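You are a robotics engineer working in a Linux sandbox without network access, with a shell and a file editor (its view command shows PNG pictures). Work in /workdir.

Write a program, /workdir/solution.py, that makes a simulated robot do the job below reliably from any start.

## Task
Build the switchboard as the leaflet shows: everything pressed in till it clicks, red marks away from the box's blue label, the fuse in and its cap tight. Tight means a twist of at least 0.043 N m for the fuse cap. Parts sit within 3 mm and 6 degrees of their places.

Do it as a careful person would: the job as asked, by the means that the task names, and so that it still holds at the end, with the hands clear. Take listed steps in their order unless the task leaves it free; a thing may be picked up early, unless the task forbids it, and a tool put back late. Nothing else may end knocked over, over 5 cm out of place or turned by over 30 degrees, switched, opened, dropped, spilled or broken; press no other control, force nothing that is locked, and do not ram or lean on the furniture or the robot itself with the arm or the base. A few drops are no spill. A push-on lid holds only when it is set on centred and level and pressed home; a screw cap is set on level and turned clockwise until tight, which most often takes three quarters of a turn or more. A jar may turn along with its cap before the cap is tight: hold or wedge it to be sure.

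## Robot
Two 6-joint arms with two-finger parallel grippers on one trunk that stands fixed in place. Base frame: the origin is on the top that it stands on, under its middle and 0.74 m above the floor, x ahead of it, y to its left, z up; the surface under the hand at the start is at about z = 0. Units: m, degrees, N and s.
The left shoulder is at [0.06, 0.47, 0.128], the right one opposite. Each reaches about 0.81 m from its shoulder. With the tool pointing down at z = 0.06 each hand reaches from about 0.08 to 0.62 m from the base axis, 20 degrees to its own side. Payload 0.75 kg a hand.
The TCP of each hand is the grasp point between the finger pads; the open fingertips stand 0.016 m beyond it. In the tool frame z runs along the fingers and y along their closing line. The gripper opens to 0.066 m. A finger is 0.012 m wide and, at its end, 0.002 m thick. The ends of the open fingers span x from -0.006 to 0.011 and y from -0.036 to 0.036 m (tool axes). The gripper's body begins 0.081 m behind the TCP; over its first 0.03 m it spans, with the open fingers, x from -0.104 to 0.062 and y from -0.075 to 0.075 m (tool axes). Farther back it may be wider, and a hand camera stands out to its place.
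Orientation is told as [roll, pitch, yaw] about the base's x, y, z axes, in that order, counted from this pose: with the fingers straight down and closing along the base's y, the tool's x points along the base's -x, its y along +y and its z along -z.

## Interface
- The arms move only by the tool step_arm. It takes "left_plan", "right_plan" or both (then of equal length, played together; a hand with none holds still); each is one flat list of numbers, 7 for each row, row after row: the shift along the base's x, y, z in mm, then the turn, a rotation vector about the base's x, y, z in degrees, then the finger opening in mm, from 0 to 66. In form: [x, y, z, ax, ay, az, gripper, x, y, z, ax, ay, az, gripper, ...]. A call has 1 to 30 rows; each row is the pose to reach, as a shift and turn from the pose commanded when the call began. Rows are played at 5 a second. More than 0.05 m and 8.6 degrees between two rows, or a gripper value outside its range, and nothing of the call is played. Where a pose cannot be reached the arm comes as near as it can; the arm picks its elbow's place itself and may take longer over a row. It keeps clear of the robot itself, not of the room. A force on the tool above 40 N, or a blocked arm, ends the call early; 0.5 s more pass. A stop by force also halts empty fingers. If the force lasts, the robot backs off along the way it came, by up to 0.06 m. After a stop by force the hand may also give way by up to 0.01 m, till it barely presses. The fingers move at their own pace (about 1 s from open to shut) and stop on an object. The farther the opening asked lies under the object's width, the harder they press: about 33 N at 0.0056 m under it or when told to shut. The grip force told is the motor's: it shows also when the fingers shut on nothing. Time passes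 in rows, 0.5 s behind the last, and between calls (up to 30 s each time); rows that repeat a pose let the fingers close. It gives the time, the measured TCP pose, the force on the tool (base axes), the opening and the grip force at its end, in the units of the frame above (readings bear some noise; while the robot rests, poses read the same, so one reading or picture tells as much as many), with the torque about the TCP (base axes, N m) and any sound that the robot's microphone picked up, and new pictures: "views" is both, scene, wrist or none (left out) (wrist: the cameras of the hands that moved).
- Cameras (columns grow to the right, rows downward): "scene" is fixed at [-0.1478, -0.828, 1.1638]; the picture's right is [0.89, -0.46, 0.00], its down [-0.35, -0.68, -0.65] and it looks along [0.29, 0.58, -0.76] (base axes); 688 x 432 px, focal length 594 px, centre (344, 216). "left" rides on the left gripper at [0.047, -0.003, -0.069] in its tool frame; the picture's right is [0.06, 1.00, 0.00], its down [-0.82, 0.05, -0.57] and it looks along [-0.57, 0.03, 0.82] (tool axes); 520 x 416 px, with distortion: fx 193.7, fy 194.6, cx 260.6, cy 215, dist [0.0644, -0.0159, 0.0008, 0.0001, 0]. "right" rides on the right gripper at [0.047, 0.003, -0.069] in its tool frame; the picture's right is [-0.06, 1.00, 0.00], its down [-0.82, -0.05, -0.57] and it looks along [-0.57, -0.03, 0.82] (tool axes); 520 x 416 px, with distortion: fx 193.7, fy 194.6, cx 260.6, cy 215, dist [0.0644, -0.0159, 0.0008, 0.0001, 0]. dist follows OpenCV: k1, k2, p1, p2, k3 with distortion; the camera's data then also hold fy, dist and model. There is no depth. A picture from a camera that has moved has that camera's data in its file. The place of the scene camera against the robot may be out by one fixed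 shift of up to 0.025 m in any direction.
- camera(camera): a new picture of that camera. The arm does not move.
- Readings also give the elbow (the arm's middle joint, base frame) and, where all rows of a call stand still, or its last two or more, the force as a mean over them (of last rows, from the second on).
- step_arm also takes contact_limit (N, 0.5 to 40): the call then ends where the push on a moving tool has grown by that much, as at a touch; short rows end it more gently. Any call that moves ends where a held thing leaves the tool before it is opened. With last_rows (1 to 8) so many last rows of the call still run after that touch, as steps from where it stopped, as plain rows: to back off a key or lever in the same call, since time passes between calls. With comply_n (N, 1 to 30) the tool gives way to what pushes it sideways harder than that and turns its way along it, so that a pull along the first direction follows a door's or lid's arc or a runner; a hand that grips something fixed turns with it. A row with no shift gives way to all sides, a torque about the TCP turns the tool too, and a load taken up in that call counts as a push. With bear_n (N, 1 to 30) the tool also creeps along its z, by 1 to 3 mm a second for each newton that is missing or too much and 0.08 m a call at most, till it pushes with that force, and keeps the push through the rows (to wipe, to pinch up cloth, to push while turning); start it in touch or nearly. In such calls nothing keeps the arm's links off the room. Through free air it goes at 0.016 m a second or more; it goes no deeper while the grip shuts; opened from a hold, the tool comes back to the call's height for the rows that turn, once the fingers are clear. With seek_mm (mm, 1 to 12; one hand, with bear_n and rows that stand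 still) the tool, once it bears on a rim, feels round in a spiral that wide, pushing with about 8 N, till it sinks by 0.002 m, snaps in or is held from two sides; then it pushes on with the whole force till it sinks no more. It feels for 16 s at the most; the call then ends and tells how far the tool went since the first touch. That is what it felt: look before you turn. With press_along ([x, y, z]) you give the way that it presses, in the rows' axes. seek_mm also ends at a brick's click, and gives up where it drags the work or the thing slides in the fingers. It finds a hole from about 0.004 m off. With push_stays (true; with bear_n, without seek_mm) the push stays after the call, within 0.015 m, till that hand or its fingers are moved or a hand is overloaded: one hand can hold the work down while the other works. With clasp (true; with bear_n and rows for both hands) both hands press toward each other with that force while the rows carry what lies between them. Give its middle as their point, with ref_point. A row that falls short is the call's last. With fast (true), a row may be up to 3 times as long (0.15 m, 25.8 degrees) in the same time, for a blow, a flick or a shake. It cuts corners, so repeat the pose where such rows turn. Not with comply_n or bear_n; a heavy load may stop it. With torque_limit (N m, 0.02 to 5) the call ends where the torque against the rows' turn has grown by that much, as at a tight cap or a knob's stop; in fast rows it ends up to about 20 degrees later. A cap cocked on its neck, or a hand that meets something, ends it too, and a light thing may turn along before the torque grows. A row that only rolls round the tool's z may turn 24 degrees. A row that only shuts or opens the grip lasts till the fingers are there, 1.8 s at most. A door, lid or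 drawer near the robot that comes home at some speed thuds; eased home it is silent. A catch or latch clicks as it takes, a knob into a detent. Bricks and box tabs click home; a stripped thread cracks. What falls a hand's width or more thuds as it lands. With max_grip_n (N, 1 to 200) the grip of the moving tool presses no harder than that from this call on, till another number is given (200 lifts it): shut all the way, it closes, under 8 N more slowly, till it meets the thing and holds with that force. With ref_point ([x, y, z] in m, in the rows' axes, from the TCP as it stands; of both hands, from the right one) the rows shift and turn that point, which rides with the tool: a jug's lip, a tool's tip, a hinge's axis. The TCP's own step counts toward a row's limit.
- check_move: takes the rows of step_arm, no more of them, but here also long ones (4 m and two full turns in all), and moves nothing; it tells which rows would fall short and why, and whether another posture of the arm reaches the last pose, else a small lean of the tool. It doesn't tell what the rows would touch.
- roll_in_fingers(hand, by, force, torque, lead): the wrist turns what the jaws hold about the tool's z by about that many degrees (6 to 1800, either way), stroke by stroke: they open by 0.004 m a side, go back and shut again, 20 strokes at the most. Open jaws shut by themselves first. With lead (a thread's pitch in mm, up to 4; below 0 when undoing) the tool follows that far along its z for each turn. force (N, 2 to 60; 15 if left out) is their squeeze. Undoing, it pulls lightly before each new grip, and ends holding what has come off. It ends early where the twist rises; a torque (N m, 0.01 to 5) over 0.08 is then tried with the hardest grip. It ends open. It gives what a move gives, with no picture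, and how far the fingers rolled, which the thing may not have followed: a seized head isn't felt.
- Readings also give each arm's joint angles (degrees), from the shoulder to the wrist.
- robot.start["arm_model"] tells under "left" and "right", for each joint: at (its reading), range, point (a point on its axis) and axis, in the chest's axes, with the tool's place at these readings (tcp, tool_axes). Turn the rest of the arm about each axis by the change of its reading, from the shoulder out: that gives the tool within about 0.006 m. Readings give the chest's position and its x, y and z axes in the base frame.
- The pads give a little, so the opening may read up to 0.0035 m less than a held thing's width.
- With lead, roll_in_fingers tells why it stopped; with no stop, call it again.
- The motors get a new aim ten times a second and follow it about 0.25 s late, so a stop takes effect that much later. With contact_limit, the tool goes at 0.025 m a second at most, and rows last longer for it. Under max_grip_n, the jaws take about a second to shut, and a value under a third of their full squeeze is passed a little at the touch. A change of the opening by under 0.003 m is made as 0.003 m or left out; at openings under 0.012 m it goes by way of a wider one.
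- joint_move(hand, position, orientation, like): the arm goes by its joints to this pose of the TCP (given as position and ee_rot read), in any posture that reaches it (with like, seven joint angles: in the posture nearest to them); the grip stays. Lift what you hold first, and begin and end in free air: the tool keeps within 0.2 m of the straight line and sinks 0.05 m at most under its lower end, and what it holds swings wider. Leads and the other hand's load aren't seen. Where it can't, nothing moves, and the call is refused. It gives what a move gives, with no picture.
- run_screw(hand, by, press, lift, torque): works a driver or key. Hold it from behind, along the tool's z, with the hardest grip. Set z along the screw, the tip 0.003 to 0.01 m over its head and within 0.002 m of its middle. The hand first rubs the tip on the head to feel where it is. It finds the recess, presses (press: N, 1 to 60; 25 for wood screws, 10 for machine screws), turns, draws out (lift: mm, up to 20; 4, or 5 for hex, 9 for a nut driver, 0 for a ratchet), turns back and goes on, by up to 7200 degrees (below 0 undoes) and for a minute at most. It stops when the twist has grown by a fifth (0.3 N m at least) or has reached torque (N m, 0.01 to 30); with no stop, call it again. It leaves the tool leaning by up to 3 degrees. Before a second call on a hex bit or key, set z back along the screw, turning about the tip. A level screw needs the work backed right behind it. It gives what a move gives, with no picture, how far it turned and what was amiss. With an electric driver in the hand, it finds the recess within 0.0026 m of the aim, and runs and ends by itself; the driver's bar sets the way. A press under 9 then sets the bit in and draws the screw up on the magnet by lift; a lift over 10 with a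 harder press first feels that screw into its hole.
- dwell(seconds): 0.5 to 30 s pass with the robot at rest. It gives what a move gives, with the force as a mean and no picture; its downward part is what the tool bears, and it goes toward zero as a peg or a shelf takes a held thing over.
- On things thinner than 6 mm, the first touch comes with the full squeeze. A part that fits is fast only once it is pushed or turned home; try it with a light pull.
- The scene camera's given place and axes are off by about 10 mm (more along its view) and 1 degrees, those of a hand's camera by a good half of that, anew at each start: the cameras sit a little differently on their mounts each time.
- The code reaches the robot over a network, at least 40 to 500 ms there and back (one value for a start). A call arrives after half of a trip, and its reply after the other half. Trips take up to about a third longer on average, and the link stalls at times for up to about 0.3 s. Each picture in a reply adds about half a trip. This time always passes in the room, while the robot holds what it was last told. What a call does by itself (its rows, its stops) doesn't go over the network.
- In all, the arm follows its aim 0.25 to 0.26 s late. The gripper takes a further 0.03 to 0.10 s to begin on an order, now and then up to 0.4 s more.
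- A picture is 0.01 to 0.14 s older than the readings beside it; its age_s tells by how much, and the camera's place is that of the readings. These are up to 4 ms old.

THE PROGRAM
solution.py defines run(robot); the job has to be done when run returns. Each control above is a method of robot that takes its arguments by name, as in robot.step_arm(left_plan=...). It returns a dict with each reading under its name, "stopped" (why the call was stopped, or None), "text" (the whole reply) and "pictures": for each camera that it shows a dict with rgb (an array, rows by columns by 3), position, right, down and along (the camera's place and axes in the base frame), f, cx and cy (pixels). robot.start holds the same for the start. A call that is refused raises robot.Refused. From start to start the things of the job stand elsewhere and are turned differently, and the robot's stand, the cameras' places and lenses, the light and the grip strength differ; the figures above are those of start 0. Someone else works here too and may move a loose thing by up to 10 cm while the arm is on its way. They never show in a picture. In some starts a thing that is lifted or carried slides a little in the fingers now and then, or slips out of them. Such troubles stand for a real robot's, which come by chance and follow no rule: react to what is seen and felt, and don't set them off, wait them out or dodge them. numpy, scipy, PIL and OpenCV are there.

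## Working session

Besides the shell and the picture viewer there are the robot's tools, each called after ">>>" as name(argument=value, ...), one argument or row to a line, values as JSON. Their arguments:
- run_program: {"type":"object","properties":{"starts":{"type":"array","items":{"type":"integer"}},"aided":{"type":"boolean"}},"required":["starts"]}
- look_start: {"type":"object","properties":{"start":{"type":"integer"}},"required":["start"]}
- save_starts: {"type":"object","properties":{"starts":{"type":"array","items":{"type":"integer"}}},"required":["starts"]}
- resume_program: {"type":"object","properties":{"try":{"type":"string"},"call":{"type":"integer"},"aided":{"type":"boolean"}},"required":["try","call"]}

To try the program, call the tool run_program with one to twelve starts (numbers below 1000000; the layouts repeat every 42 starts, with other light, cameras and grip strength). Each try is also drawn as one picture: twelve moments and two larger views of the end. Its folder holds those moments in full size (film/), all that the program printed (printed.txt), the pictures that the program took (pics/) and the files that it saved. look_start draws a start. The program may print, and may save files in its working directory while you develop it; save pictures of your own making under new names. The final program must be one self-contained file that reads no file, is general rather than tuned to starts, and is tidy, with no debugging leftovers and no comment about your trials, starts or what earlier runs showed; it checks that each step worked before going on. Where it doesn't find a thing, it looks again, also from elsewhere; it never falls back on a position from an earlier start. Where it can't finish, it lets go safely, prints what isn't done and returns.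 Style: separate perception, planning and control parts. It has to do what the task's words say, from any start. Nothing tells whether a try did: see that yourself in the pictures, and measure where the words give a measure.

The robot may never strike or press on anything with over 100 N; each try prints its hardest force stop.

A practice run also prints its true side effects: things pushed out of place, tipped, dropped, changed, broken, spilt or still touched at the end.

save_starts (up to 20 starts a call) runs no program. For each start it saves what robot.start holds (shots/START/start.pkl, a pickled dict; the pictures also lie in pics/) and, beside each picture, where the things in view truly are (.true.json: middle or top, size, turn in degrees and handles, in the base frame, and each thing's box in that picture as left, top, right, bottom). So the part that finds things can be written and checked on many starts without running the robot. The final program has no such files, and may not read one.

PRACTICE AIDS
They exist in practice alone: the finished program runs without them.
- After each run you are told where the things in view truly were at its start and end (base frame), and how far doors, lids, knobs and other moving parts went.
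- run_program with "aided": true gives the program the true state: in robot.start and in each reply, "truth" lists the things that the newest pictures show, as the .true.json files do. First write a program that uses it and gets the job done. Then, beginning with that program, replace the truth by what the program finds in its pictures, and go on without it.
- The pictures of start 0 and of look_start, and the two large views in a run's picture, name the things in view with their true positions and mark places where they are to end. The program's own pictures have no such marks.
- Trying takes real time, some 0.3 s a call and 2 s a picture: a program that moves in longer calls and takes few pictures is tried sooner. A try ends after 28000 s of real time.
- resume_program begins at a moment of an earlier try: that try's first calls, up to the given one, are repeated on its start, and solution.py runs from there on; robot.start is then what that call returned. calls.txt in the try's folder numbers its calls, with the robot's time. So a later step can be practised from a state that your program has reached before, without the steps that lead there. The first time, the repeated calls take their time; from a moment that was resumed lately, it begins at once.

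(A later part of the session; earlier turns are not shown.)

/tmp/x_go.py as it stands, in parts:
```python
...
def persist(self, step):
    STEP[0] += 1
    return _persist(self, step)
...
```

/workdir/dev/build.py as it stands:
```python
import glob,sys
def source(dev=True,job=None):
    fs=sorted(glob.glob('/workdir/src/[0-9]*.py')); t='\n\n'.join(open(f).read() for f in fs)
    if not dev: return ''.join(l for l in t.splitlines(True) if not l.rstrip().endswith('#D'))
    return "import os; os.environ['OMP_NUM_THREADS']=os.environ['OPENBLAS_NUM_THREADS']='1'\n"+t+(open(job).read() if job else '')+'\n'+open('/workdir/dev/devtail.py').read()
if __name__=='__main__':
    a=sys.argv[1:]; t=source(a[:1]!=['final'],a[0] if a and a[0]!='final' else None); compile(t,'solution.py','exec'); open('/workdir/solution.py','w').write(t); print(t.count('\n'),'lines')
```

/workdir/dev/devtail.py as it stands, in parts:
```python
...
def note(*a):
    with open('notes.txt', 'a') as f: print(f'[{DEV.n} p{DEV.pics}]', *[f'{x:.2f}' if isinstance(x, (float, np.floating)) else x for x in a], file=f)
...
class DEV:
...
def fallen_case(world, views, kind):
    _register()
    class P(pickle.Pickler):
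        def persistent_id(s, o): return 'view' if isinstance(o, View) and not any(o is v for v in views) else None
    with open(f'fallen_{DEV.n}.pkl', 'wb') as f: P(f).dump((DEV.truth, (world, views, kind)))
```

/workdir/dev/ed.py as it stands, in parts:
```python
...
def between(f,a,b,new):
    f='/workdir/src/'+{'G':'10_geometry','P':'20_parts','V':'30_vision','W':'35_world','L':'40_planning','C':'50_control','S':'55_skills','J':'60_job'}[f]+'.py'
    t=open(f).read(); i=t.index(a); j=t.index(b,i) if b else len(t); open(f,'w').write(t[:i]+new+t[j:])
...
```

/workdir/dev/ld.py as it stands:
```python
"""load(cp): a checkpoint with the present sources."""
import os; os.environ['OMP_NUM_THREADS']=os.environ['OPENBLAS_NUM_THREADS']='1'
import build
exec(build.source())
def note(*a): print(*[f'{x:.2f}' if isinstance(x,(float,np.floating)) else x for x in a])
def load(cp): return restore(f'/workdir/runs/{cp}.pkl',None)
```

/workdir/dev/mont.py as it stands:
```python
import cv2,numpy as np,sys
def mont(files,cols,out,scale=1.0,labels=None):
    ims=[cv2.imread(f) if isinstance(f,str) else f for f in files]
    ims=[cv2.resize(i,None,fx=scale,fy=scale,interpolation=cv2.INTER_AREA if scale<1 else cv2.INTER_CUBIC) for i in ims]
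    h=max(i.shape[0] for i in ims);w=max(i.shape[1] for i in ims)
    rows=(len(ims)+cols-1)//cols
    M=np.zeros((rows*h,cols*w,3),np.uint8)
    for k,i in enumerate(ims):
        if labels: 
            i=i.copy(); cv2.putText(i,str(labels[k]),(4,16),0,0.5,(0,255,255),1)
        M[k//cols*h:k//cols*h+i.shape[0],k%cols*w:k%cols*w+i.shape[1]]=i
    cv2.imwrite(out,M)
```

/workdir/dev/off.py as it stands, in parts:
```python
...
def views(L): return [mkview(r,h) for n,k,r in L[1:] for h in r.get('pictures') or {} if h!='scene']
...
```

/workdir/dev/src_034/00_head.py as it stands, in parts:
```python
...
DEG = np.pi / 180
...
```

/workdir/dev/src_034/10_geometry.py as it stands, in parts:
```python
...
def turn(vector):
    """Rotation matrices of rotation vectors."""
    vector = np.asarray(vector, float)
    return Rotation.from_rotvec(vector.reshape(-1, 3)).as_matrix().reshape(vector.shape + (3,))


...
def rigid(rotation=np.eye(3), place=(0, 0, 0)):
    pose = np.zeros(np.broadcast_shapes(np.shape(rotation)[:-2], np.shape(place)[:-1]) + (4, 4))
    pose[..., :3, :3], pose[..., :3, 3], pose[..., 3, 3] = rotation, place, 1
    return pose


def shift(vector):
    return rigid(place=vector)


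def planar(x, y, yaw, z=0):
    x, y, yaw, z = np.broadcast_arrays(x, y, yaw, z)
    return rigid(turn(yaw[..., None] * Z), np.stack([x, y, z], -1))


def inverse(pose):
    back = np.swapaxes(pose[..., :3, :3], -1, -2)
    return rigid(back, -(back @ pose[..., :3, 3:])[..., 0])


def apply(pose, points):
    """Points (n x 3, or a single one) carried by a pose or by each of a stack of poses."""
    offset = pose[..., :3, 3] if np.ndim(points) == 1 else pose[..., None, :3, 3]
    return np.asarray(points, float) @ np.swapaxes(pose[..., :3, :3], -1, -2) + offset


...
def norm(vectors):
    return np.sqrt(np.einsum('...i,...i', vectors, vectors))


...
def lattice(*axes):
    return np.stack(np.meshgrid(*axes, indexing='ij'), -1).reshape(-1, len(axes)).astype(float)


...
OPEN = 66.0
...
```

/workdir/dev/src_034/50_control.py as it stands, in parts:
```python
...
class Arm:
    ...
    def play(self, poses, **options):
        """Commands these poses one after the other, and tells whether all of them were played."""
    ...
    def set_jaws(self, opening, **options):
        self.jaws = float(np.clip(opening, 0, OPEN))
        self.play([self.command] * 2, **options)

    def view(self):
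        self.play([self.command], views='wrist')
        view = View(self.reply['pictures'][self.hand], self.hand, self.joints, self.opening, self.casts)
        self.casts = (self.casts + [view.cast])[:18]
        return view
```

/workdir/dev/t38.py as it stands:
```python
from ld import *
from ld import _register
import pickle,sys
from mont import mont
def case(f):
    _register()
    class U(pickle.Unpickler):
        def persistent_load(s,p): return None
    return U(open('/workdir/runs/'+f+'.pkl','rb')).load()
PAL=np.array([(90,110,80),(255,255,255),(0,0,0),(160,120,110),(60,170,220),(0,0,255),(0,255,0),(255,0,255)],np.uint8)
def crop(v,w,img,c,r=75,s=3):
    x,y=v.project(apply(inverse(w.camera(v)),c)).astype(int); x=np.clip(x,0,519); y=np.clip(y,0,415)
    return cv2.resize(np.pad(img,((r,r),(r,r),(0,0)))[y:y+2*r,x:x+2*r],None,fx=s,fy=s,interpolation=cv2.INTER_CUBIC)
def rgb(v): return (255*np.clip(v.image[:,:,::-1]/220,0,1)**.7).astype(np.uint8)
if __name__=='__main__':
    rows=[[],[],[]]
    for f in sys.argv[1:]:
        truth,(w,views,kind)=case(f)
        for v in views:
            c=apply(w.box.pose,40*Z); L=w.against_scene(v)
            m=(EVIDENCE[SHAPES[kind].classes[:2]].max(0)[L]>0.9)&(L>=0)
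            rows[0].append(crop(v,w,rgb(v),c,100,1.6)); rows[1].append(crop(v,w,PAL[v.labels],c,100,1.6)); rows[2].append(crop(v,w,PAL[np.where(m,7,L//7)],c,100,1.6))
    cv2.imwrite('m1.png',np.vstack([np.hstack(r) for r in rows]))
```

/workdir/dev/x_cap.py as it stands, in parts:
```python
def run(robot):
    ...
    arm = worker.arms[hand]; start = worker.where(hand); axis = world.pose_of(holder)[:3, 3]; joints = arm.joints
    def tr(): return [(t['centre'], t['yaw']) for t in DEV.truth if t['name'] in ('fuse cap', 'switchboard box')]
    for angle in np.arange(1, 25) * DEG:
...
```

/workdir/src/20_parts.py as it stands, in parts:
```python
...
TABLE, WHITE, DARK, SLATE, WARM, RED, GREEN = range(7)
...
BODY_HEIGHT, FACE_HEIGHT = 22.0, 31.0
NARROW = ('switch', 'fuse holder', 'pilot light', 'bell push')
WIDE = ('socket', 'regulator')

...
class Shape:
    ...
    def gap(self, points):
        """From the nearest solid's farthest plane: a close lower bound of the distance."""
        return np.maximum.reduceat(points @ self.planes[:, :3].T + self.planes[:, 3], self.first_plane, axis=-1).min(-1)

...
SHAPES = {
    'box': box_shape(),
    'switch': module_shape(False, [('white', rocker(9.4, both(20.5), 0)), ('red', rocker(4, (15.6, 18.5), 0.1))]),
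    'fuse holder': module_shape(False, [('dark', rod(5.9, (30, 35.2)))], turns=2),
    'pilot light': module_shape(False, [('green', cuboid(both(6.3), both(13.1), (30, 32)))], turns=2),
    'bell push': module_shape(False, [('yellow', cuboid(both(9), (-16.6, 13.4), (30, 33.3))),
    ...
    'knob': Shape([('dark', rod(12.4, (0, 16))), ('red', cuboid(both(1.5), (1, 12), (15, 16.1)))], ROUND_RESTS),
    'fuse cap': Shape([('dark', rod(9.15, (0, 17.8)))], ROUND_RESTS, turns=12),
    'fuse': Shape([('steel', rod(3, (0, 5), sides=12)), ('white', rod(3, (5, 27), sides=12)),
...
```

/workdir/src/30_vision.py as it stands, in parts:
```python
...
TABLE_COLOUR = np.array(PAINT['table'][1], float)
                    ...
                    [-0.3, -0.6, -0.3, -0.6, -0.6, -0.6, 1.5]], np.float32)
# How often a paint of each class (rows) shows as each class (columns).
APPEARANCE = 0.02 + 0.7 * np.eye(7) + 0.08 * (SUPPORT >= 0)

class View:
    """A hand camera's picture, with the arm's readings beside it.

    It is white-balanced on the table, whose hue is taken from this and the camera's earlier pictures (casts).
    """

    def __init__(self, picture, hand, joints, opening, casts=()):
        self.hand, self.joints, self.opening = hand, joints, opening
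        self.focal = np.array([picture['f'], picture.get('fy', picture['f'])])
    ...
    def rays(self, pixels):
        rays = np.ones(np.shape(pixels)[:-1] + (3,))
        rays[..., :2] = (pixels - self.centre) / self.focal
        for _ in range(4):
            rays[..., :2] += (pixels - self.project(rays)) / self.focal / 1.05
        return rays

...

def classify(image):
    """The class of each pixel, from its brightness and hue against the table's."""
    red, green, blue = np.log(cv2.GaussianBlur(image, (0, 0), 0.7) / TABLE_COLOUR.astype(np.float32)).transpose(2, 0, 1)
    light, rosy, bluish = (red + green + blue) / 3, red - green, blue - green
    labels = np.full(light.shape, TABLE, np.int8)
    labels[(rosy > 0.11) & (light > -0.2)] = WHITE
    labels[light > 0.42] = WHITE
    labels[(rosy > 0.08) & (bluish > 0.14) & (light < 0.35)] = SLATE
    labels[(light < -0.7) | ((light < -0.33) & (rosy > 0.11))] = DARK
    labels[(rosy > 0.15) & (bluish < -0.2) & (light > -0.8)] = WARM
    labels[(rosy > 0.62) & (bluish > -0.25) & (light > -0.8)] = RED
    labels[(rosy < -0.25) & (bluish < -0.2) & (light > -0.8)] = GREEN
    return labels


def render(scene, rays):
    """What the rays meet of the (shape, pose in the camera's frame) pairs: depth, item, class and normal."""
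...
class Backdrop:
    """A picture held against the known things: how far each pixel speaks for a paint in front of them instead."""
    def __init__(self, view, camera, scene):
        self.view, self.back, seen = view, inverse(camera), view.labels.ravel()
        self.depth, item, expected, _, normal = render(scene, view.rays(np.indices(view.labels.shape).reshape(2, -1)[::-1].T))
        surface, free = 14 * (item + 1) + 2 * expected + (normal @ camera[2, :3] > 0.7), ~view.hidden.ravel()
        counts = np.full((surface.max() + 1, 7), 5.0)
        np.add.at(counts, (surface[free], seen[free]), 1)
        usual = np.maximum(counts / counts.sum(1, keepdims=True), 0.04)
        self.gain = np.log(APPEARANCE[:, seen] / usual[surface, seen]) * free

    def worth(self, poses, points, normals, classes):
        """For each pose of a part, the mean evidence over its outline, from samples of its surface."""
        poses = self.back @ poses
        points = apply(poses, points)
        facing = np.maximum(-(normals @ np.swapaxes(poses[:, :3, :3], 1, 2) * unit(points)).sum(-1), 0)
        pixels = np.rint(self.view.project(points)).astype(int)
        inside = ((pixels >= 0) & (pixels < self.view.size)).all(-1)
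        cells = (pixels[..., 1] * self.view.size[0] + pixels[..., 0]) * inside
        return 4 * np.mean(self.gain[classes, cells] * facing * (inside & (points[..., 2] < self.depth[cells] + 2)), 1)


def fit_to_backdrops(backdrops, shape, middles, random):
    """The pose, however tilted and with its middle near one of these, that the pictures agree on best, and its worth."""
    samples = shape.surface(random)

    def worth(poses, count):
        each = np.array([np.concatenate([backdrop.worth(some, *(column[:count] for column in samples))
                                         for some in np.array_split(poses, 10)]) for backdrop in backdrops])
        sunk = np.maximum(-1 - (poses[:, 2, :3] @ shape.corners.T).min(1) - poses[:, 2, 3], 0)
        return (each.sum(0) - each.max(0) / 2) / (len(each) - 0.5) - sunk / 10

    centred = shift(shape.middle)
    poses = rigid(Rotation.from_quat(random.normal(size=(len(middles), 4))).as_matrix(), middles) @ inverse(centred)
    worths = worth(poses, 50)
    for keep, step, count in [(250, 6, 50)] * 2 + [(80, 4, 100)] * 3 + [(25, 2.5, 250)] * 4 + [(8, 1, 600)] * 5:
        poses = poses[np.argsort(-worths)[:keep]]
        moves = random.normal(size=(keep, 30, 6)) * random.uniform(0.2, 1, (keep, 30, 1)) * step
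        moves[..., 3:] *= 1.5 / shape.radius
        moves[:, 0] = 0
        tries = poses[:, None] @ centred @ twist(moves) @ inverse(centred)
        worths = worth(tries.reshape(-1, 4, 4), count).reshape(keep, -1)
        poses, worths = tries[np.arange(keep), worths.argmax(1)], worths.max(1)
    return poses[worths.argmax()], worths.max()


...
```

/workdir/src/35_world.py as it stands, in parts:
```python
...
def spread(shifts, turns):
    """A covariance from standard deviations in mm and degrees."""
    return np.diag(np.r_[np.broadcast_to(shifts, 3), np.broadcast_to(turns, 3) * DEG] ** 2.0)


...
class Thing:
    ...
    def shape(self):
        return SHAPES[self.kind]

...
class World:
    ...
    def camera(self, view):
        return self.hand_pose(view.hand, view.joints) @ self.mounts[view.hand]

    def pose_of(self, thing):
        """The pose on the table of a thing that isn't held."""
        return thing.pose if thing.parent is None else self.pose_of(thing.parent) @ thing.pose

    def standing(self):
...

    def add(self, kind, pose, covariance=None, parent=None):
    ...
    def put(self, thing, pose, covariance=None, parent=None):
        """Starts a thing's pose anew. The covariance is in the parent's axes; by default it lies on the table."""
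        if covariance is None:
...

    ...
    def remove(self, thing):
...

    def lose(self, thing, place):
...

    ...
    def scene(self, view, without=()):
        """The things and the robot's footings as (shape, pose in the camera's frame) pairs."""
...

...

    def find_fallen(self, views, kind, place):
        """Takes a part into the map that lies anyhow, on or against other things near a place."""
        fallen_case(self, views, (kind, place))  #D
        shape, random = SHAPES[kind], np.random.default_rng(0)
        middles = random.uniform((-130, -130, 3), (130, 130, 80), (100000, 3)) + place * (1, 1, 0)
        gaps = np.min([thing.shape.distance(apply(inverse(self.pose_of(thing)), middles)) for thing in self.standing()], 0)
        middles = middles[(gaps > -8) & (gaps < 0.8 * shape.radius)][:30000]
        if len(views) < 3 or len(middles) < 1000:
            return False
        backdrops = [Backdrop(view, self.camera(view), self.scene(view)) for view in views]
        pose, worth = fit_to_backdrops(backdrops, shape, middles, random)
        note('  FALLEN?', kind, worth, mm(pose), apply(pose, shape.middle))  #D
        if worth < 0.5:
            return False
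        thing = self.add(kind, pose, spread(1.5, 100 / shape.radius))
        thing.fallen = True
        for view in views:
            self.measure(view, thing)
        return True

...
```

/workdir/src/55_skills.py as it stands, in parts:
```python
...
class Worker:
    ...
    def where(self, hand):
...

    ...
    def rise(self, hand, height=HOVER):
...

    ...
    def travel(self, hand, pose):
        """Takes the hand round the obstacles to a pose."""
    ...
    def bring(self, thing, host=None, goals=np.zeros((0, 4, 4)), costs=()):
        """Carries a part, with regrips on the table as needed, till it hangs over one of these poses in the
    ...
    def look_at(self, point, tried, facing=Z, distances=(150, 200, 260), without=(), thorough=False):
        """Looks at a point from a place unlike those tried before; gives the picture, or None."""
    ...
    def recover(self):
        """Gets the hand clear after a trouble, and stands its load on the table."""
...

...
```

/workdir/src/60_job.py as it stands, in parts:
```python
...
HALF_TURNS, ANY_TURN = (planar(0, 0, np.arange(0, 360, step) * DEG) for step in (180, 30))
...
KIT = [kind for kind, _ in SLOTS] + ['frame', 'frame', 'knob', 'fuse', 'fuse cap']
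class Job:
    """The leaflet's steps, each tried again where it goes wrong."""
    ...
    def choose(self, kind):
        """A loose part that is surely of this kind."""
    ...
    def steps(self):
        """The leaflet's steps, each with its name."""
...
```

View /workdir/dev/m1.png

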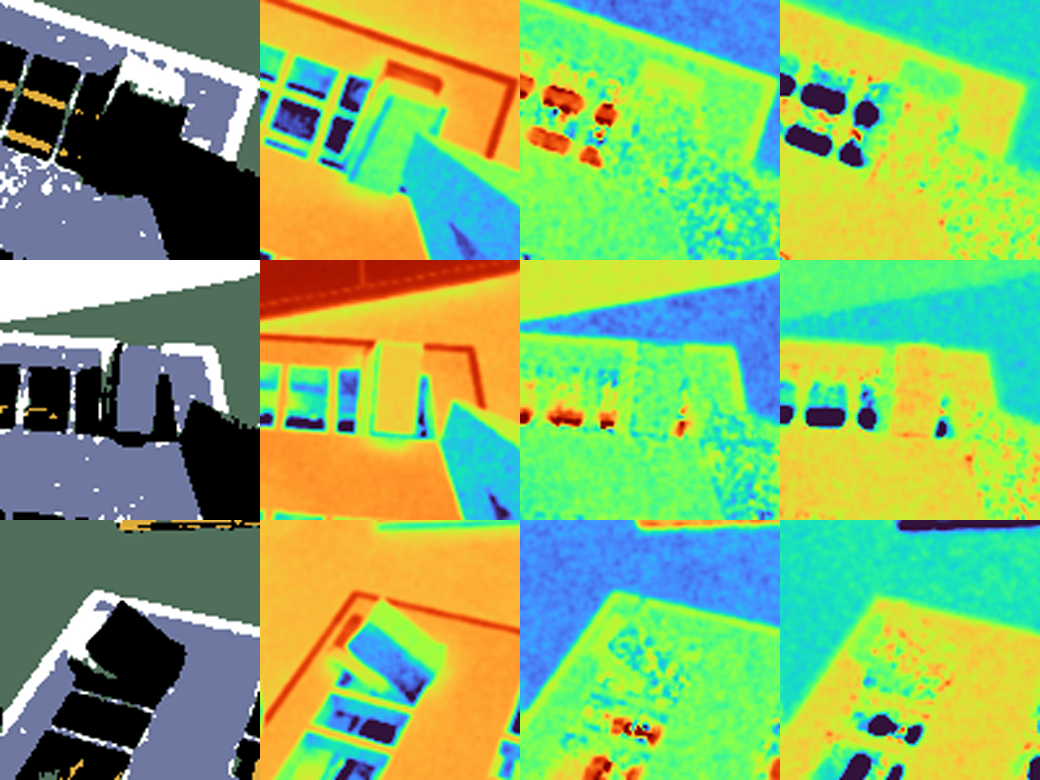

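```bash
cd /workdir/runs; for d in 02[5-9]_* 03[0-5]_*; do grep -H -B1 "slipped" $d/notes.txt 2>/dev/null | grep -v "^--" | cut -c1-170; done; echo; ls -d 02[5-9]_* 03[0-5]_* | wc -l; grep -c SLID 03[2-4]_*/notes.txt
```

```text
033_start117/notes.txt-[108 p40] stop right stopped in row 5 (right hand): the held thing left the tool; the commanded pose is now the measured one
033_start117/notes.txt:[108 p40] TROUBLE the switch slipped out of the fingers
033_start117/notes.txt-[389 p110] stop left heard: thud | stopped in row 5 (left hand): the held thing left the tool; the commanded pose is now the measured one
033_start117/notes.txt:[389 p110] TROUBLE the fuse holder slipped out of the fingers
033_start138/notes.txt-[551 p140] stop left stopped in row 5 (left hand): the held thing left the tool; the commanded pose is now the measured one
033_start138/notes.txt:[551 p140] TROUBLE the bell push slipped out of the fingers
033_start138/notes.txt-[650 p163] stop right heard: thud | stopped in row 13 (right hand): the held thing left the tool; the commanded pose is now the measured one
033_start138/notes.txt:[650 p163] TROUBLE the fuse holder slipped out of the fingers
034_start175/notes.txt-[494 p118] stop left heard: thud | stopped in row 9 (left hand): the held thing left the tool; the commanded pose is now the measured one
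034_start175/notes.txt:[494 p118] TROUBLE the switch slipped out of the fingers
034_start201/notes.txt-[852 p179] stop right heard: thud | stopped in row 8 (right hand): the held thing left the tool; the commanded pose is now the measured one
034_start201/notes.txt:[852 p179] TROUBLE the frame slipped out of the fingers

24
032_start101/notes.txt:1
032_start107/notes.txt:6
032_start88/notes.txt:2
032_start96/notes.txt:0
033_start117/notes.txt:7
033_start122/notes.txt:0
033_start124/notes.txt:1
033_start138/notes.txt:8
033_start88/notes.txt:1
033_start98/notes.txt:0
034_start140/notes.txt:4
034_start149/notes.txt:2
034_start164/notes.txt:0
034_start166/notes.txt:3
034_start175/notes.txt:5
034_start201/notes.txt:15
```

```bash
cd /workdir/runs; for x in 033_start117:108 033_start117:389 033_start138:551 033_start138:650 034_start175:494 034_start201:852; do d=${x%:*}; n=${x#*:}; echo == $x; grep -n "^\[$n p" $d/notes.txt | head -1 | cut -d: -f1 | { read l; sed -n "$((l-3)),$((l+3))p" $d/notes.txt | grep -v "stop \|TROUBLE" | cut -c1-140; }; done; cat ../src/50_control.py
```

```text
== 033_start117:108
[103 p39]   grip [ 0.7   0.   -0.03] opening 43.70 45.00
[105 p40]   held [-0.05 -0.02 -0.14 -0.15 -0.01  0.08]
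[107 p40]   plan switch 8.13 [('r', 2, 52, 1.5), ('r', 2, 7, 0.0), ('r', 1, 7, 0.6)] 14 3
[112 p41]   inspect switch 977.41 286.00
[113 p41]   plan switch 15.57 [('l', 0, 32, 1.4), ('l', 32, 52, 1.6), ('r', 32, 7, 0.0), ('r', 1, 7, 0.6)] 10 4
== 033_start117:389
[386 p109]   grip [-0.09  0.21  0.17] opening 20.80 22.00
[388 p110]   held [-0.32  0.04  0.42  0.05 -0.42  0.02]
[388 p110]   plan fuse holder 1.45 [('l', 1, 15, 1.4)] 1 1
[389 p110]     heard heard: thud | stopped in row 5 (left hand): the held thing left the tool; the commanded pose is now the measured one
[393 p111]   inspect switch 976.51 280.78
== 033_start138:551
[548 p139]   grip [ 0.41 -0.68 -0.75] opening 43.90 45.00
[550 p140]   held [-0.08  0.18 -0.44  0.12  0.47 -0.24]
[550 p140]   plan bell push 0.53 [('l', 1, 0, 0.5)] 1 1
[551 p140]   SEARCH [113.2  127.28   0.  ] [[61.0, 6.0, 14.0], [335.0, 504.0, 12.0], [540.0, 518.0, 22.0], [473.0, -70.0, 19.0], [446.0, 456
[583 p151]   adopt? fuse holder True [-25.  79.  18.] score 0.73 in 0.75 around 0.85 shown 1.00 0
== 033_start138:650
[645 p162]   grip [-0.31 -0.93 -1.17] opening 43.90 45.00
[647 p163]   held [-0.6  -0.11 -1.27 -0.18  0.95 -0.32]
[648 p163]   plan fuse holder 1.94 [('r', 11, 53, 1.9)] 15 1
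[650 p163]     heard heard: thud | stopped in row 13 (right hand): the held thing left the tool; the commanded pose is now the measured one
[650 p163]   SEARCH [ 117.9  -139.53    0.  ] [[335.0, 507.0, 12.0], [61.0, 6.0, 14.0], [540.0, 518.0, 22.0], [473.0, -70.0, 19.0], [-34.0, 
== 034_start175:494
[488 p117]   grip [-0.39  0.45  0.93] opening 43.80 45.00
[490 p118]   held [-0.36  0.02  1.25 -0.03  0.63  0.1 ]
[492 p118]   plan switch 7.60 [('l', 14, 53, 1.6), ('l', 14, 0, 0.0), ('l', 1, 0, 0.0)] 13 3
[494 p118]     heard heard: thud | stopped in row 9 (left hand): the held thing left the tool; the commanded pose is now the measured one
[494 p118]   SEARCH [108.99 167.27   0.  ] [[371.0, 555.0, 11.0], [145.0, 39.0, 12.0], [503.0, 128.0, 22.0], [558.0, -40.0, 14.0], [59.0, 8.
== 034_start201:852
[847 p178]   grip [-0.77  0.45  0.83] opening 57.50 58.60
[849 p179]   held [-0.75 -0.11  0.97 -0.13 -0.27  0.25]
[849 p179]   plan frame 0.36 [('r', 1, 7, 0.4)] 1 1
[852 p179]     heard heard: thud | stopped in row 8 (right hand): the held thing left the tool; the commanded pose is now the measured one
[854 p179]   plan frame 14.00 [('l', 0, 0, 0.0), ('l', 2, 0, 0.0), ('r', 2, 0, 0.0), ('r', 1, 0, 0.0)] 3 4
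# ======================================================================================================
# Control
# ======================================================================================================

FRICTION_BAND = np.array([0.12, 0.58, 0.4, 0.12, 0.17, 0.18]) * DEG
SAG = np.array([0, 0.11, 0.11, 0.9, 0.6, 0]) * DEG
STIFFNESS = np.array([100, 360, 400, 60, 125, 15]) * 1000.0  # N mm per radian


class Arm:
    """Moves one arm by its joint readings, and makes up for the friction and sag of its joints."""

    def __init__(self, robot, hand):
        self.robot, self.hand, self.reply = robot, hand, robot.start
        self.jaws, self.lag, self.band = OPEN, np.zeros(6), FRICTION_BAND.copy()
        self.command, self.adrift = self.aim(self.joints, 0), False
        self.casts, self.clicks = [], 0

    def reading(self, name):
        return np.array(self.reply[f'{self.hand}_{name}'], float)

    @property
    def pose(self):
        rotation = Rotation.from_euler('xyz', self.reading('ee_rot'), degrees=True).as_matrix()
        return rigid(rotation @ DOWN, 1000 * self.reading('position'))

    @property
    def joints(self):
        return solve_joints(self.hand, self.pose)

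    @property
    def opening(self):
        return 1000 * float(self.reading('opening'))

    @property
    def force(self):
        return self.reading('wrist_force')

    @property
    def roll_torque(self):
        """The torque against a clockwise turn of the tool about its z, which only the last joint's friction blurs."""
        return -self.reading('torque') @ self.pose[:3, 2]

    def aim(self, joints, way):
        """The pose to command so that the joints, moving these ways, come to these angles."""
        load = gravity_load(self.hand, joints)
        band = self.band * np.maximum(1, load / 7.5)
        return chain(self.hand, joints - SAG * load + self.lag + way * band)[0]

    def rows(self, poses):
        turns = rotvec(poses[:, :3, :3] @ self.command[:3, :3].T) / DEG
        for last, this in zip(turns, turns[1:]):
            if norm(this - last) > norm(this - 360 * unit(this) - last):
                this -= 360 * unit(this)
        return np.c_[poses[:, :3, 3] - self.command[:3, 3], turns, np.full(len(poses), self.jaws)].ravel().tolist()

    def play(self, poses, **options):
        """Commands these poses one after the other, and tells whether all of them were played."""
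        rows, last = [], self.command
        for pose in poses:
            gap = untwist(inverse(last) @ pose)
            count = int(max(norm(gap[:3]) / 45, norm(gap[3:]) / (8.2 * DEG))) + 1
            rows.extend(blend(last, pose, np.arange(1, count + 1) / count))
            last = pose
        rows = np.array(rows)
        while len(rows):
            near = norm(rotvec(rows[:30, :3, :3] @ self.command[:3, :3].T)) < 150 * DEG
            count = len(near) if near.all() else near.argmin()
            self.reply = self.robot.step_arm(**{f'{self.hand}_plan': self.rows(rows[:count])}, **options)
            self.clicks += any(word in self.reply['text'] for word in ('snap', 'click'))
            note('    heard', extra(self.reply)) if 'heard' in self.reply['text'] else 0  #D
            if self.reply['stopped'] or 'out of reach' in self.reply['text']:
                note('stop', self.hand, extra(self.reply))  #D
                self.command, self.adrift = self.aim(self.joints, 0), True
                return False
            self.command, rows = rows[count - 1], rows[count:]
        return True

    def follow(self, path, **options):
        """Takes the joints along a path of angles, and leaves them at rest in the middle of their friction.

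        What they fall short by teaches their lag or, after a stop, where the robot's command stands.
        """
        path, before = np.array(path), self.joints
        steps = np.diff(np.vstack([before, path]), axis=0)
        ways = np.sign(steps) * (np.abs(steps) > 0.03 * DEG / len(path))
        poses = list(self.aim(path, ways))
        if not self.play(poses + [poses[-1]] * 2 + [self.aim(path[-1], 0)], **options):
            return False
        if self.adrift:
            self.command, self.adrift = self.aim(self.joints, 0), False
            return True
        short = np.clip(path[-1] - self.joints, -1.5 * DEG, 1.5 * DEG)
        self.lag += 0.3 * short * np.abs(ways[-1])
        self.band = np.clip(self.band + 0.1 * short * ways[-1] * (0.3, 1, 1, 0, 0, 0),
                            0.7 * FRICTION_BAND, 1.5 * FRICTION_BAND)
        return True

    def press(self, joints, way, force=np.zeros(3)):
        """Aims the joints at these angles and, through their springs, adds a force at the fingertips."""
        moves = apply(chain(self.hand, joints + 1e-6 * np.eye(6))[0], TIP) - apply(chain(self.hand, joints)[0], TIP)
        pose = self.aim(joints + moves @ force / 1e-6 / STIFFNESS, way)
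        return self.play([blend(self.command, pose, 0.5), pose, pose, pose])

    def set_jaws(self, opening, **options):
        self.jaws = float(np.clip(opening, 0, OPEN))
        self.play([self.command] * 2, **options)

    def view(self):
        self.play([self.command], views='wrist')
        view = View(self.reply['pictures'][self.hand], self.hand, self.joints, self.opening, self.casts)
        self.casts = (self.casts + [view.cast])[:18]
        return view
```

```bash
cd /workdir; dev/e <<'E'
between(V,"# How often a paint of each class","class View:",'''# In tones: the least that is told apart, the steps, and their numbers; how a paint shows, however it is lit.
TONE_LOW, TONE_STEP, TONE_COUNTS = np.array([-2.4, -0.5, -1]), np.array([0.08, 0.07, 0.07]), (46, 24, 24)
PAINT_TONES = {WHITE: ((0.35, 0.21, 0.13), (0.4, 0.07, 0.08)), DARK: ((-0.8, 0.19, 0.2), (0.45, 0.08, 0.09)),
               WARM: ((0, 0.42, -0.45), (0.4, 0.12, 0.3)), RED: ((-0.3, 0.9, 0), (0.4, 0.3, 0.15)),
               GREEN: ((-0.3, -0.45, -0.4), (0.4, 0.2, 0.2))}


''')
sub(V,'''def classify(image):
    """The class of each pixel, from its brightness and hue against the table's."""
    red, green, blue = np.log(cv2.GaussianBlur(image, (0, 0), 0.7) / TABLE_COLOUR.astype(np.float32)).transpose(2, 0, 1)
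    light, rosy, bluish = (red + green + blue) / 3, red - green, blue - green
''','''def tones(image):
    """How much lighter, rosier and bluer than the table each pixel is."""
    red, green, blue = np.log(cv2.GaussianBlur(image, (0, 0), 0.7) / TABLE_COLOUR.astype(np.float32)).transpose(2, 0, 1)
    return (red + green + blue) / 3, red - green, blue - green


def classify(image):
    light, rosy, bluish = tones(image)
''')
between(V,"        self.view, self.back, seen = view, inverse(camera)","    def worth(self, poses, points",'''        self.view, self.back, free = view, inverse(camera), ~view.hidden.ravel()
        self.depth, item, expected, _, normal = render(scene, view.rays(np.indices(view.labels.shape).reshape(2, -1)[::-1].T))
        surface = np.unique(14 * item + 2 * expected + (normal @ camera[2, :3] > 0.7), return_inverse=True)[1]
        seen = np.reshape(tones(view.image), (3, -1)).T
        cells = (surface, *np.clip(np.rint((seen - TONE_LOW) / TONE_STEP).astype(int), 0, np.array(TONE_COUNTS) - 1).T)
        counts = np.zeros((surface.max() + 1, *TONE_COUNTS), np.float32)
        np.add.at(counts, cells, free)
        counts = ndimage.gaussian_filter(counts, (0, 0.7, 0.7, 0.7))
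        usual = (counts[cells] + 1) / (np.bincount(surface, free)[surface] + 300) / TONE_STEP.prod()
        self.gain = np.zeros((GREEN + 1, len(free)), np.float32)
        for paint, (mean, scatter) in PAINT_TONES.items():
            likely = np.exp(-0.5 * (((seen - mean) / scatter) ** 2).sum(1)) / np.prod(scatter) / (2 * np.pi) ** 1.5
            self.gain[paint] = np.log(0.12 + likely / usual) * free

''')
E
cd dev; python t41.py 036_start164/fallen_{144,154,852} 2>&1 | cut -c1-300
```

```text
036_start164/fallen_144 [460.68 -53.94  44.99] 0.2217560189032711 [460.26 -52.51  44.98] 135.72277050028998 ['box']
036_start164/fallen_154 [460.53 -53.9   44.99] 0.15810696263718152 [459.09 -57.06  40.27] 108.22978576292073 ['box']
036_start164/fallen_852 [462.82 -53.86  45.01] 0.12206360580858659 [464.47 -52.23  44.61] 124.29568627252284 ['box', 'socket']
```

View /workdir/dev/m1.png

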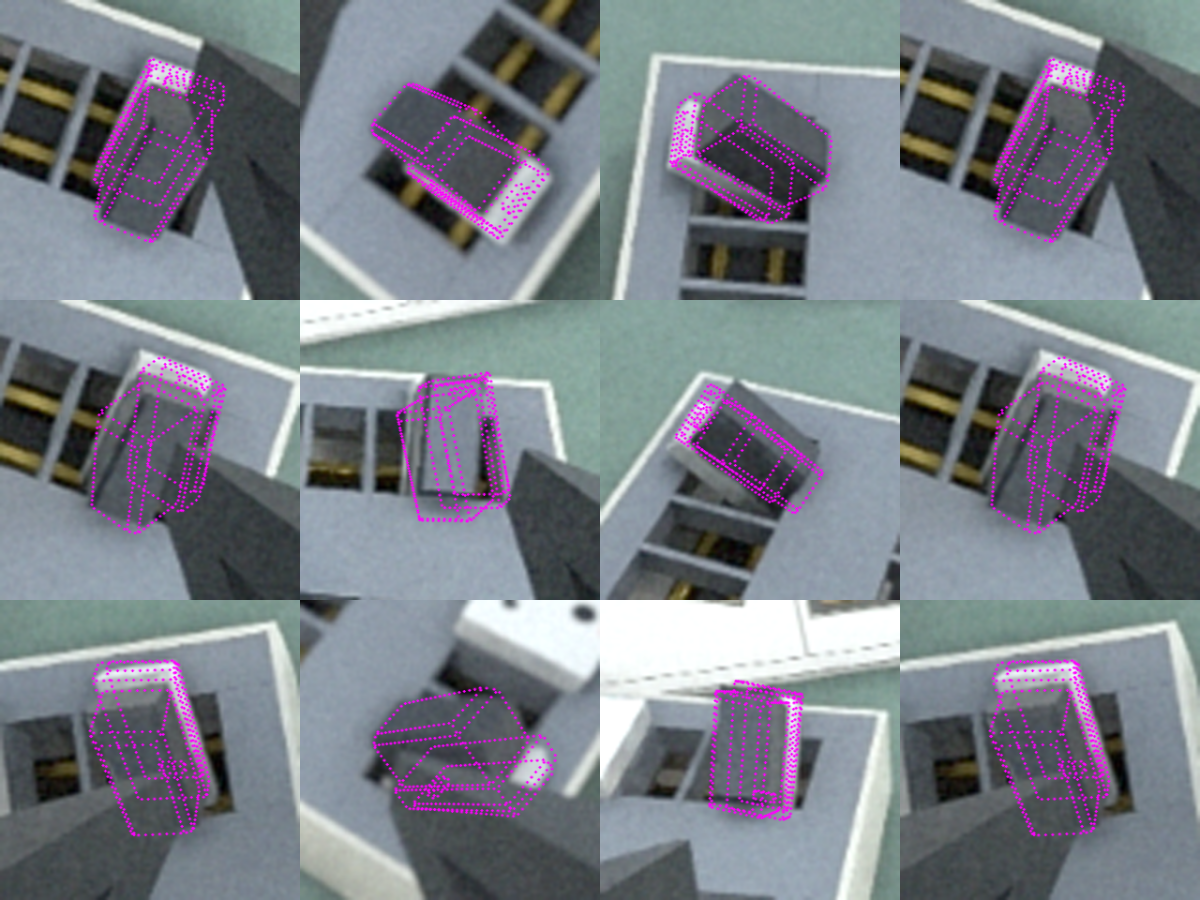

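```bash
cd /workdir; dev/e <<'E'
sub(V,'''        counts = ndimage.gaussian_filter(counts, (0, 0.7, 0.7, 0.7))
        usual = (counts[cells] + 1) / (np.bincount(surface, free)[surface] + 300) / TONE_STEP.prod()
''','''        counts = ndimage.gaussian_filter(counts, (0, 0.7, 0.5, 0.5)) ** 1.5
        usual = counts[cells] / (counts.sum((1, 2, 3)) + 1)[surface] / TONE_STEP.prod() + 0.5
        inner = ndimage.maximum_filter(surface.reshape(view.size[::-1]), 3) == ndimage.minimum_filter(surface.reshape(view.size[::-1]), 3)
        free = free * np.where(inner.ravel(), 1, 0.3)
''')
E
cd dev; cat > t42.py <<'E'
from t38 import *
rows=[[],[],[]]
for f in sys.argv[1:]:
  truth,(w,views,kind)=case(f)
  c=np.array([460.5,-54,45.])
  for v in views[:3]:
    b=Backdrop(v,w.camera(v),w.scene(v))
    cm=lambda a,lo,hi: cv2.applyColorMap((np.clip((a.reshape(416,520)-lo)/(hi-lo),0,1)*255).astype(np.uint8),cv2.COLORMAP_TURBO)
    for r,img in zip(rows,(rgb(v),cm(b.gain[DARK],-3,3),cm(b.gain[WHITE],-3,3))): r.append(crop(v,w,img,c,80,1.25))
cv2.imwrite('m1.png',np.vstack([np.hstack(r) for r in rows]))
E
python t42.py 036_start164/fallen_{154,852}
```

```text
(no output)
```

View /workdir/dev/m1.png

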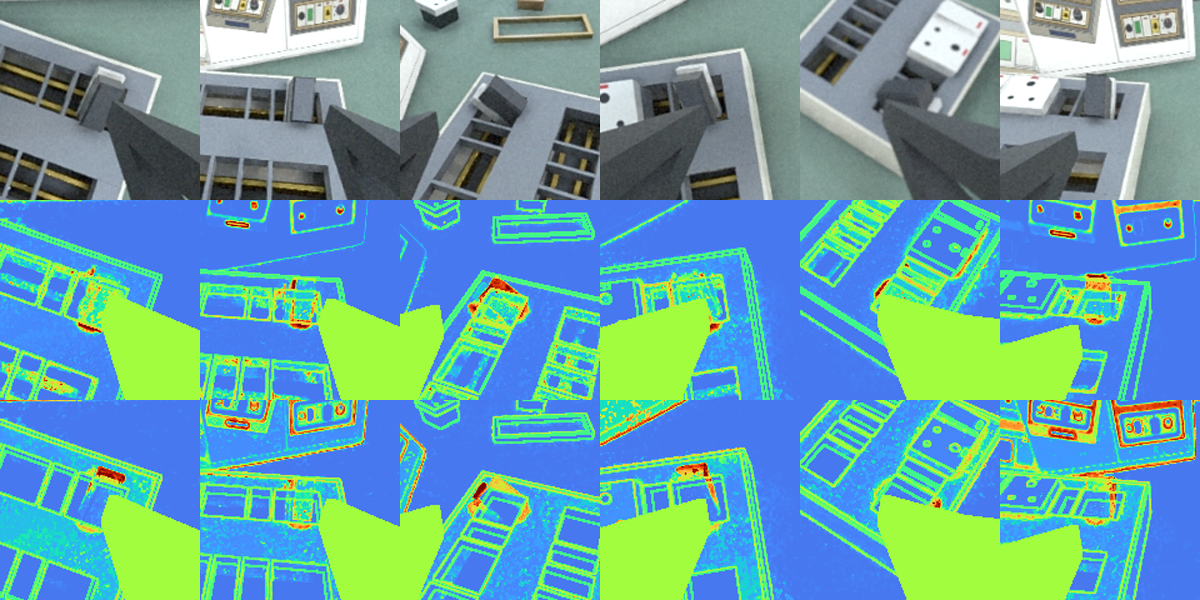

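```bash
cd /workdir; dev/e <<'E'
sub(V,'''        usual = counts[cells] / (counts.sum((1, 2, 3)) + 1)[surface] / TONE_STEP.prod() + 0.5
''','''        usual = np.clip(counts[cells] / (counts.sum((1, 2, 3)) + 1)[surface] / TONE_STEP.prod(), 0.7, CAP[0])
''')
sub(V,"class Backdrop:","CAP=[40]\nclass Backdrop:")
E
cd dev; cat > t43.py <<'E'
from t41 import *
rows=[]
for cap in (15,40,200):
  CAP[0]=cap
  for f in sys.argv[1:]:
    truth,(w,views,kind)=case(f)
    b=[t for t in truth if 'box' in t['name']][0]
    t=[t for t in truth if 'switch m' in t['name'] and t['tilt']>90][0]
    c=(np.array(t['centre'])-b['centre'])*1000+apply(w.box.pose,20*Z)
    rng=np.random.default_rng(0); shape=SHAPES['switch']
    bd=[Backdrop(v,w.camera(v),w.scene(v)) for v in views]
    out=[]
    m=apply(w.box.pose,rng.uniform((-88,-78,25),(88,78,70),(30000,3)))
    for mid in (c+rng.normal(size=(20000,3))*1.5, m, m[norm(m-c)>60]):
        pose,worth=fit_to_backdrops(bd,shape,mid,rng)
        out.append((round(worth,2),(apply(pose,shape.middle)-c).round(),round(np.degrees(np.arccos(pose[2,2])))))
    print(cap,f[-3:],out)
E
python t43.py 036_start164/fallen_{144,154,852}
```

```text
15 144 [(np.float64(0.26), array([0., 1., 2.]), 137), (np.float64(0.31), array([ 24., -13., -14.]), 29), (np.float64(0.1), array([-30.,  51., -18.]), 23)]
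15 154 [(np.float64(0.25), array([-3., -2.,  3.]), 75), (np.float64(0.27), array([ 27., -18., -17.]), 28), (np.float64(0.1), array([-20.,  57., -18.]), 32)]
15 852 [(np.float64(0.28), array([-0.,  2.,  3.]), 119), (np.float64(0.26), array([ 23.,  -2., -10.]), 54), (np.float64(0.14), array([ 73., 103., -15.]), 33)]
40 144 [(np.float64(0.09), array([-0.,  0.,  0.]), 140), (np.float64(0.21), array([ 24., -11., -18.]), 15), (np.float64(0.01), array([-114.,   24.,  -26.]), 15)]
40 154 [(np.float64(0.16), array([-1.,  1., -0.]), 125), (np.float64(0.13), array([-17.,  -5., -12.]), 139), (np.float64(0.01), array([-67., -19., -24.]), 36)]
40 852 [(np.float64(0.11), array([0., 2., 2.]), 121), (np.float64(0.18), array([ 80., 113., -14.]), 20), (np.float64(0.15), array([ 80., 109., -16.]), 29)]
200 144 [(np.float64(0.03), array([-0.,  0.,  0.]), 138), (np.float64(0.16), array([ 24., -13., -17.]), 25), (np.float64(0.0), array([ -2., 124., -26.]), 98)]
200 154 [(np.float64(0.13), array([-1.,  1., -1.]), 128), (np.float64(0.1), array([-14.,  -7., -12.]), 138), (np.float64(0.01), array([-58., -28., -29.]), 94)]
200 852 [(np.float64(0.05), array([0., 2., 2.]), 121), (np.float64(0.19), array([ 81., 115., -17.]), 15), (np.float64(0.19), array([ 80., 116., -25.]), 38)]
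```

```bash
cd /workdir; dev/e <<'E'
sub(V,'''def fit_to_backdrops(backdrops, shape, middles, random):''','''def fit_to_backdrops(backdrops, shape, middles, gaps, random):''')
sub(V,'''        sunk = np.maximum(-1 - (poses[:, 2, :3] @ shape.corners.T).min(1) - poses[:, 2, 3], 0)
        return (each.sum(0) - each.max(0) / 2) / (len(each) - 0.5) - sunk / 10
''','''        room = gaps(apply(poses, samples[0][:count]))
        sunk, afloat = np.clip(-room, 0, 2).mean(1), np.maximum(room.min(1) - 100 / count - 1, 0)
        return (each.sum(0) - each.max(0) / 2) / (len(each) - 0.5) - min(count / 25, 6) * sunk - afloat / 20
''')
between(W,"        middles = random.uniform((-130, -130, 3)","        if len(views) < 3",'''        gaps = self.gaps_about(place)
        middles = random.uniform((-130, -130, 3), (130, 130, 80), (100000, 3)) + place * (1, 1, 0)
        middles = middles[(gaps(middles) > 1) & (gaps(middles) < 0.8 * shape.radius)][:30000]
''')
sub(W,"fit_to_backdrops(backdrops, shape, middles, random)","fit_to_backdrops(backdrops, shape, middles, gaps, random)")
sub(W,'''    def find_fallen(self''','''    def gaps_about(self, place, cell=2.0):
        """A function that tells how far points near a place are from the table and the things; below zero inside them."""
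        corner, size = place * (1, 1, 0) - (170, 170, 5), np.array([171, 171, 56])
        points = lattice(*map(np.arange, size)) * cell + corner
        solid = points[:, 2] < 0
        for thing in self.standing():
            local = apply(inverse(self.pose_of(thing)), points)
            near = np.flatnonzero((np.abs(local - thing.shape.middle) < thing.shape.high - thing.shape.middle).all(1))
            solid[near] |= thing.shape.gap(local[near]) < 0
        solid = solid.reshape(size)
        gaps = cell * np.where(solid, 0.5 - ndimage.distance_transform_edt(solid), ndimage.distance_transform_edt(~solid) - 0.5)
        return lambda some: gaps[tuple(np.moveaxis(np.clip(np.rint((some - corner) / cell).astype(int), 0, size - 1), -1, 0))]

    def find_fallen(self''')
E
cd dev; sed -i 's/pose,worth=fit_to_backdrops(bd,shape,mid,rng)/pose,worth=fit_to_backdrops(bd,shape,mid[G(mid)>1],G,rng)/; s/    out=\[\]/    out=[]; t0=time.time(); G=w.gaps_about(w.box.pose[:3,3]); out=[round(time.time()-t0,1)]/; s/round(worth,2)/round(float(worth),2)/' t43.py; time python t43.py 036_start164/fallen_{144,154,852}
```

```text
15 144 [1.7, (0.25, array([0., 1., 3.]), 137), (0.18, array([1., 2., 6.]), 125), (-0.03, array([-23.,  33.,  18.]), 18)]
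15 154 [1.5, (0.17, array([-1.,  2.,  4.]), 119), (0.1, array([-7., -1.,  6.]), 88), (-0.01, array([-21., 144.,  14.]), 4)]
15 852 [1.6, (0.22, array([1., 2., 3.]), 126), (0.21, array([4., 3., 2.]), 104), (-0.0, array([-60.,  94.,   9.]), 59)]
40 144 [1.5, (0.09, array([1., 1., 2.]), 141), (0.05, array([10., -3., 17.]), 80), (-0.36, array([-49., 133.,  14.]), 47)]
40 154 [1.5, (0.07, array([-1.,  1.,  4.]), 117), (-0.05, array([ 3.,  1., 11.]), 105), (-0.16, array([-26., 155.,  20.]), 90)]
40 852 [1.5, (0.08, array([0., 2., 4.]), 121), (0.04, array([-2.,  1.,  5.]), 127), (0.02, array([ 83., 119.,   1.]), 48)]
200 144 [1.5, (0.02, array([0., 0., 2.]), 139), (-0.04, array([ 9., -2., 17.]), 82), (-0.29, array([-65., 164.,  18.]), 115)]
200 154 [1.5, (0.04, array([-0.,  1.,  4.]), 116), (-0.08, array([ 6.,  8., 13.]), 82), (-0.21, array([-17., 144.,  20.]), 94)]
200 852 [1.5, (0.0, array([-0.,  1.,  4.]), 120), (0.02, array([ 83., 104.,   4.]), 40), (0.01, array([ 90., 121.,   8.]), 51)]
real	1m4.001s
user	0m59.545s
sys	0m4.041s
```

```bash
cd /workdir; cat > dev/x_cases.py <<'E'

NAMES = {'switch': 'switch m', 'socket': 'socket', 'fuse holder': 'holder', 'pilot light': 'pilot', 'bell push': 'bell', 'regulator': 'regul',
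         'frame': 'frame', 'knob': 'knob', 'fuse': 'fuse', 'fuse cap': 'cap'}
def true_things(world):
    b = [t for t in DEV.truth if 'switchboard box' in t['name']]
    if not b: return []
    b = b[0]; T = planar(b['centre'][0] * 1000, b['centre'][1] * 1000, b['yaw'] * DEG)
    if T[:3, 0] @ world.box.pose[:3, 0] < 0: T = T @ planar(0, 0, np.pi)
    return [(t['name'], apply(world.box.pose @ inverse(T), np.array(t['centre']) * 1000), t.get('tilt')) for t in DEV.truth if 'centre' in t]
def run(robot):
    job = Job(robot); w = job.worker; world = job.world
    rng = np.random.default_rng(int(abs(robot.start['left_position'][0] * 1e4 + robot.start['right_position'][1] * 3e4)))
    k = int(rng.integers(0, 11))
    for name, step in list(job.steps())[:k + 1]:
        if job.persist(step): return
    spots = rng.permutation([(-50, -42), (50, -42), (-50, 42), (50, 42)])
    kinds = list(rng.permutation(KIT[k:]))[:4]
    for spot, kind in zip(spots, map(str, kinds)):
        try:
            thing = job.choose(kind)
            goals = shift((0, 0, 62)) @ ANY_TURN
            w.bring(thing, world.box, goals, np.zeros(len(goals)))
            hand = w.busy; arm = w.arms[hand]
            before = [c for n, c, _ in true_things(world) if c[2] < 75]
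            mid = apply(w.where(hand) @ thing.pose, thing.shape.middle)
            spot = apply(world.box.pose, np.r_[spot + rng.uniform(-22, 22, 2), rng.uniform(90, 115)])
            tilt = turn(rng.normal(size=3) * (12, 12, 20) * DEG * (0.4 if kind == 'frame' else 1))
            w.travel(hand, shift(spot) @ rigid(tilt) @ shift(-mid) @ w.where(hand))
            arm.set_jaws(OPEN); arm.play([arm.command] * 4); w.rise(hand, 30)
            w.load = None; world.lose(thing, spot); known = list(world.things)
            tried = []; views = [w.look_at(world.last_loss + 40 * Z, tried, distances=(200, 240), thorough=True) for _ in range(3)]
            new = [(n, c, t) for n, c, t in true_things(world) if NAMES[kind] in n and not (kind == 'fuse' and any(s in n for s in ('holder', 'cap', 'block'))) and min(norm(c - b) for b in before) > 4]
            new = min(new, key=lambda x: norm(x[1] - spot), default=None)
            adopted = [t for t in world.things if t not in known]
            note('CASE', kind, new and (new[0], apply(inverse(world.box.pose), new[1]).round(), new[2]), [(t.kind, apply(t.pose, t.shape.middle).round()) for t in adopted])
            if new is None: continue
            tried = []; views += [w.look_at(new[1], tried, distances=(130, 170), thorough=True) for _ in range(4)]
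            views = [v for v in views if v]; adopted = [t for t in world.things if t not in known]
            if not adopted or new[1][2] > 24:
                for t in adopted: world.remove(t)
                fallen_case(world, views, (kind, world.last_loss, new))
                G = world.gaps_about(new[1]); m = new[1] + rng.normal(size=(20000, 3)) * 2
                pose, worth = fit_to_backdrops([Backdrop(v, world.camera(v), world.scene(v)) for v in views], SHAPES[kind], m, G, rng)
                t = world.add(kind, pose, spread(0.5, 1)); job.fitted[f'x{DEV.n}'] = t
                world.put(t, inverse(world.box.pose) @ pose, spread(0.5, 1), world.box)
        except w.troubles as e:
            note('TROUBLE', e); w.recover()
E
sed -i 's/^CAP=\[40\]/CAP=[15]/' src/30_vision.py; python dev/build.py dev/x_cases.py
```

```text
2579 lines
```

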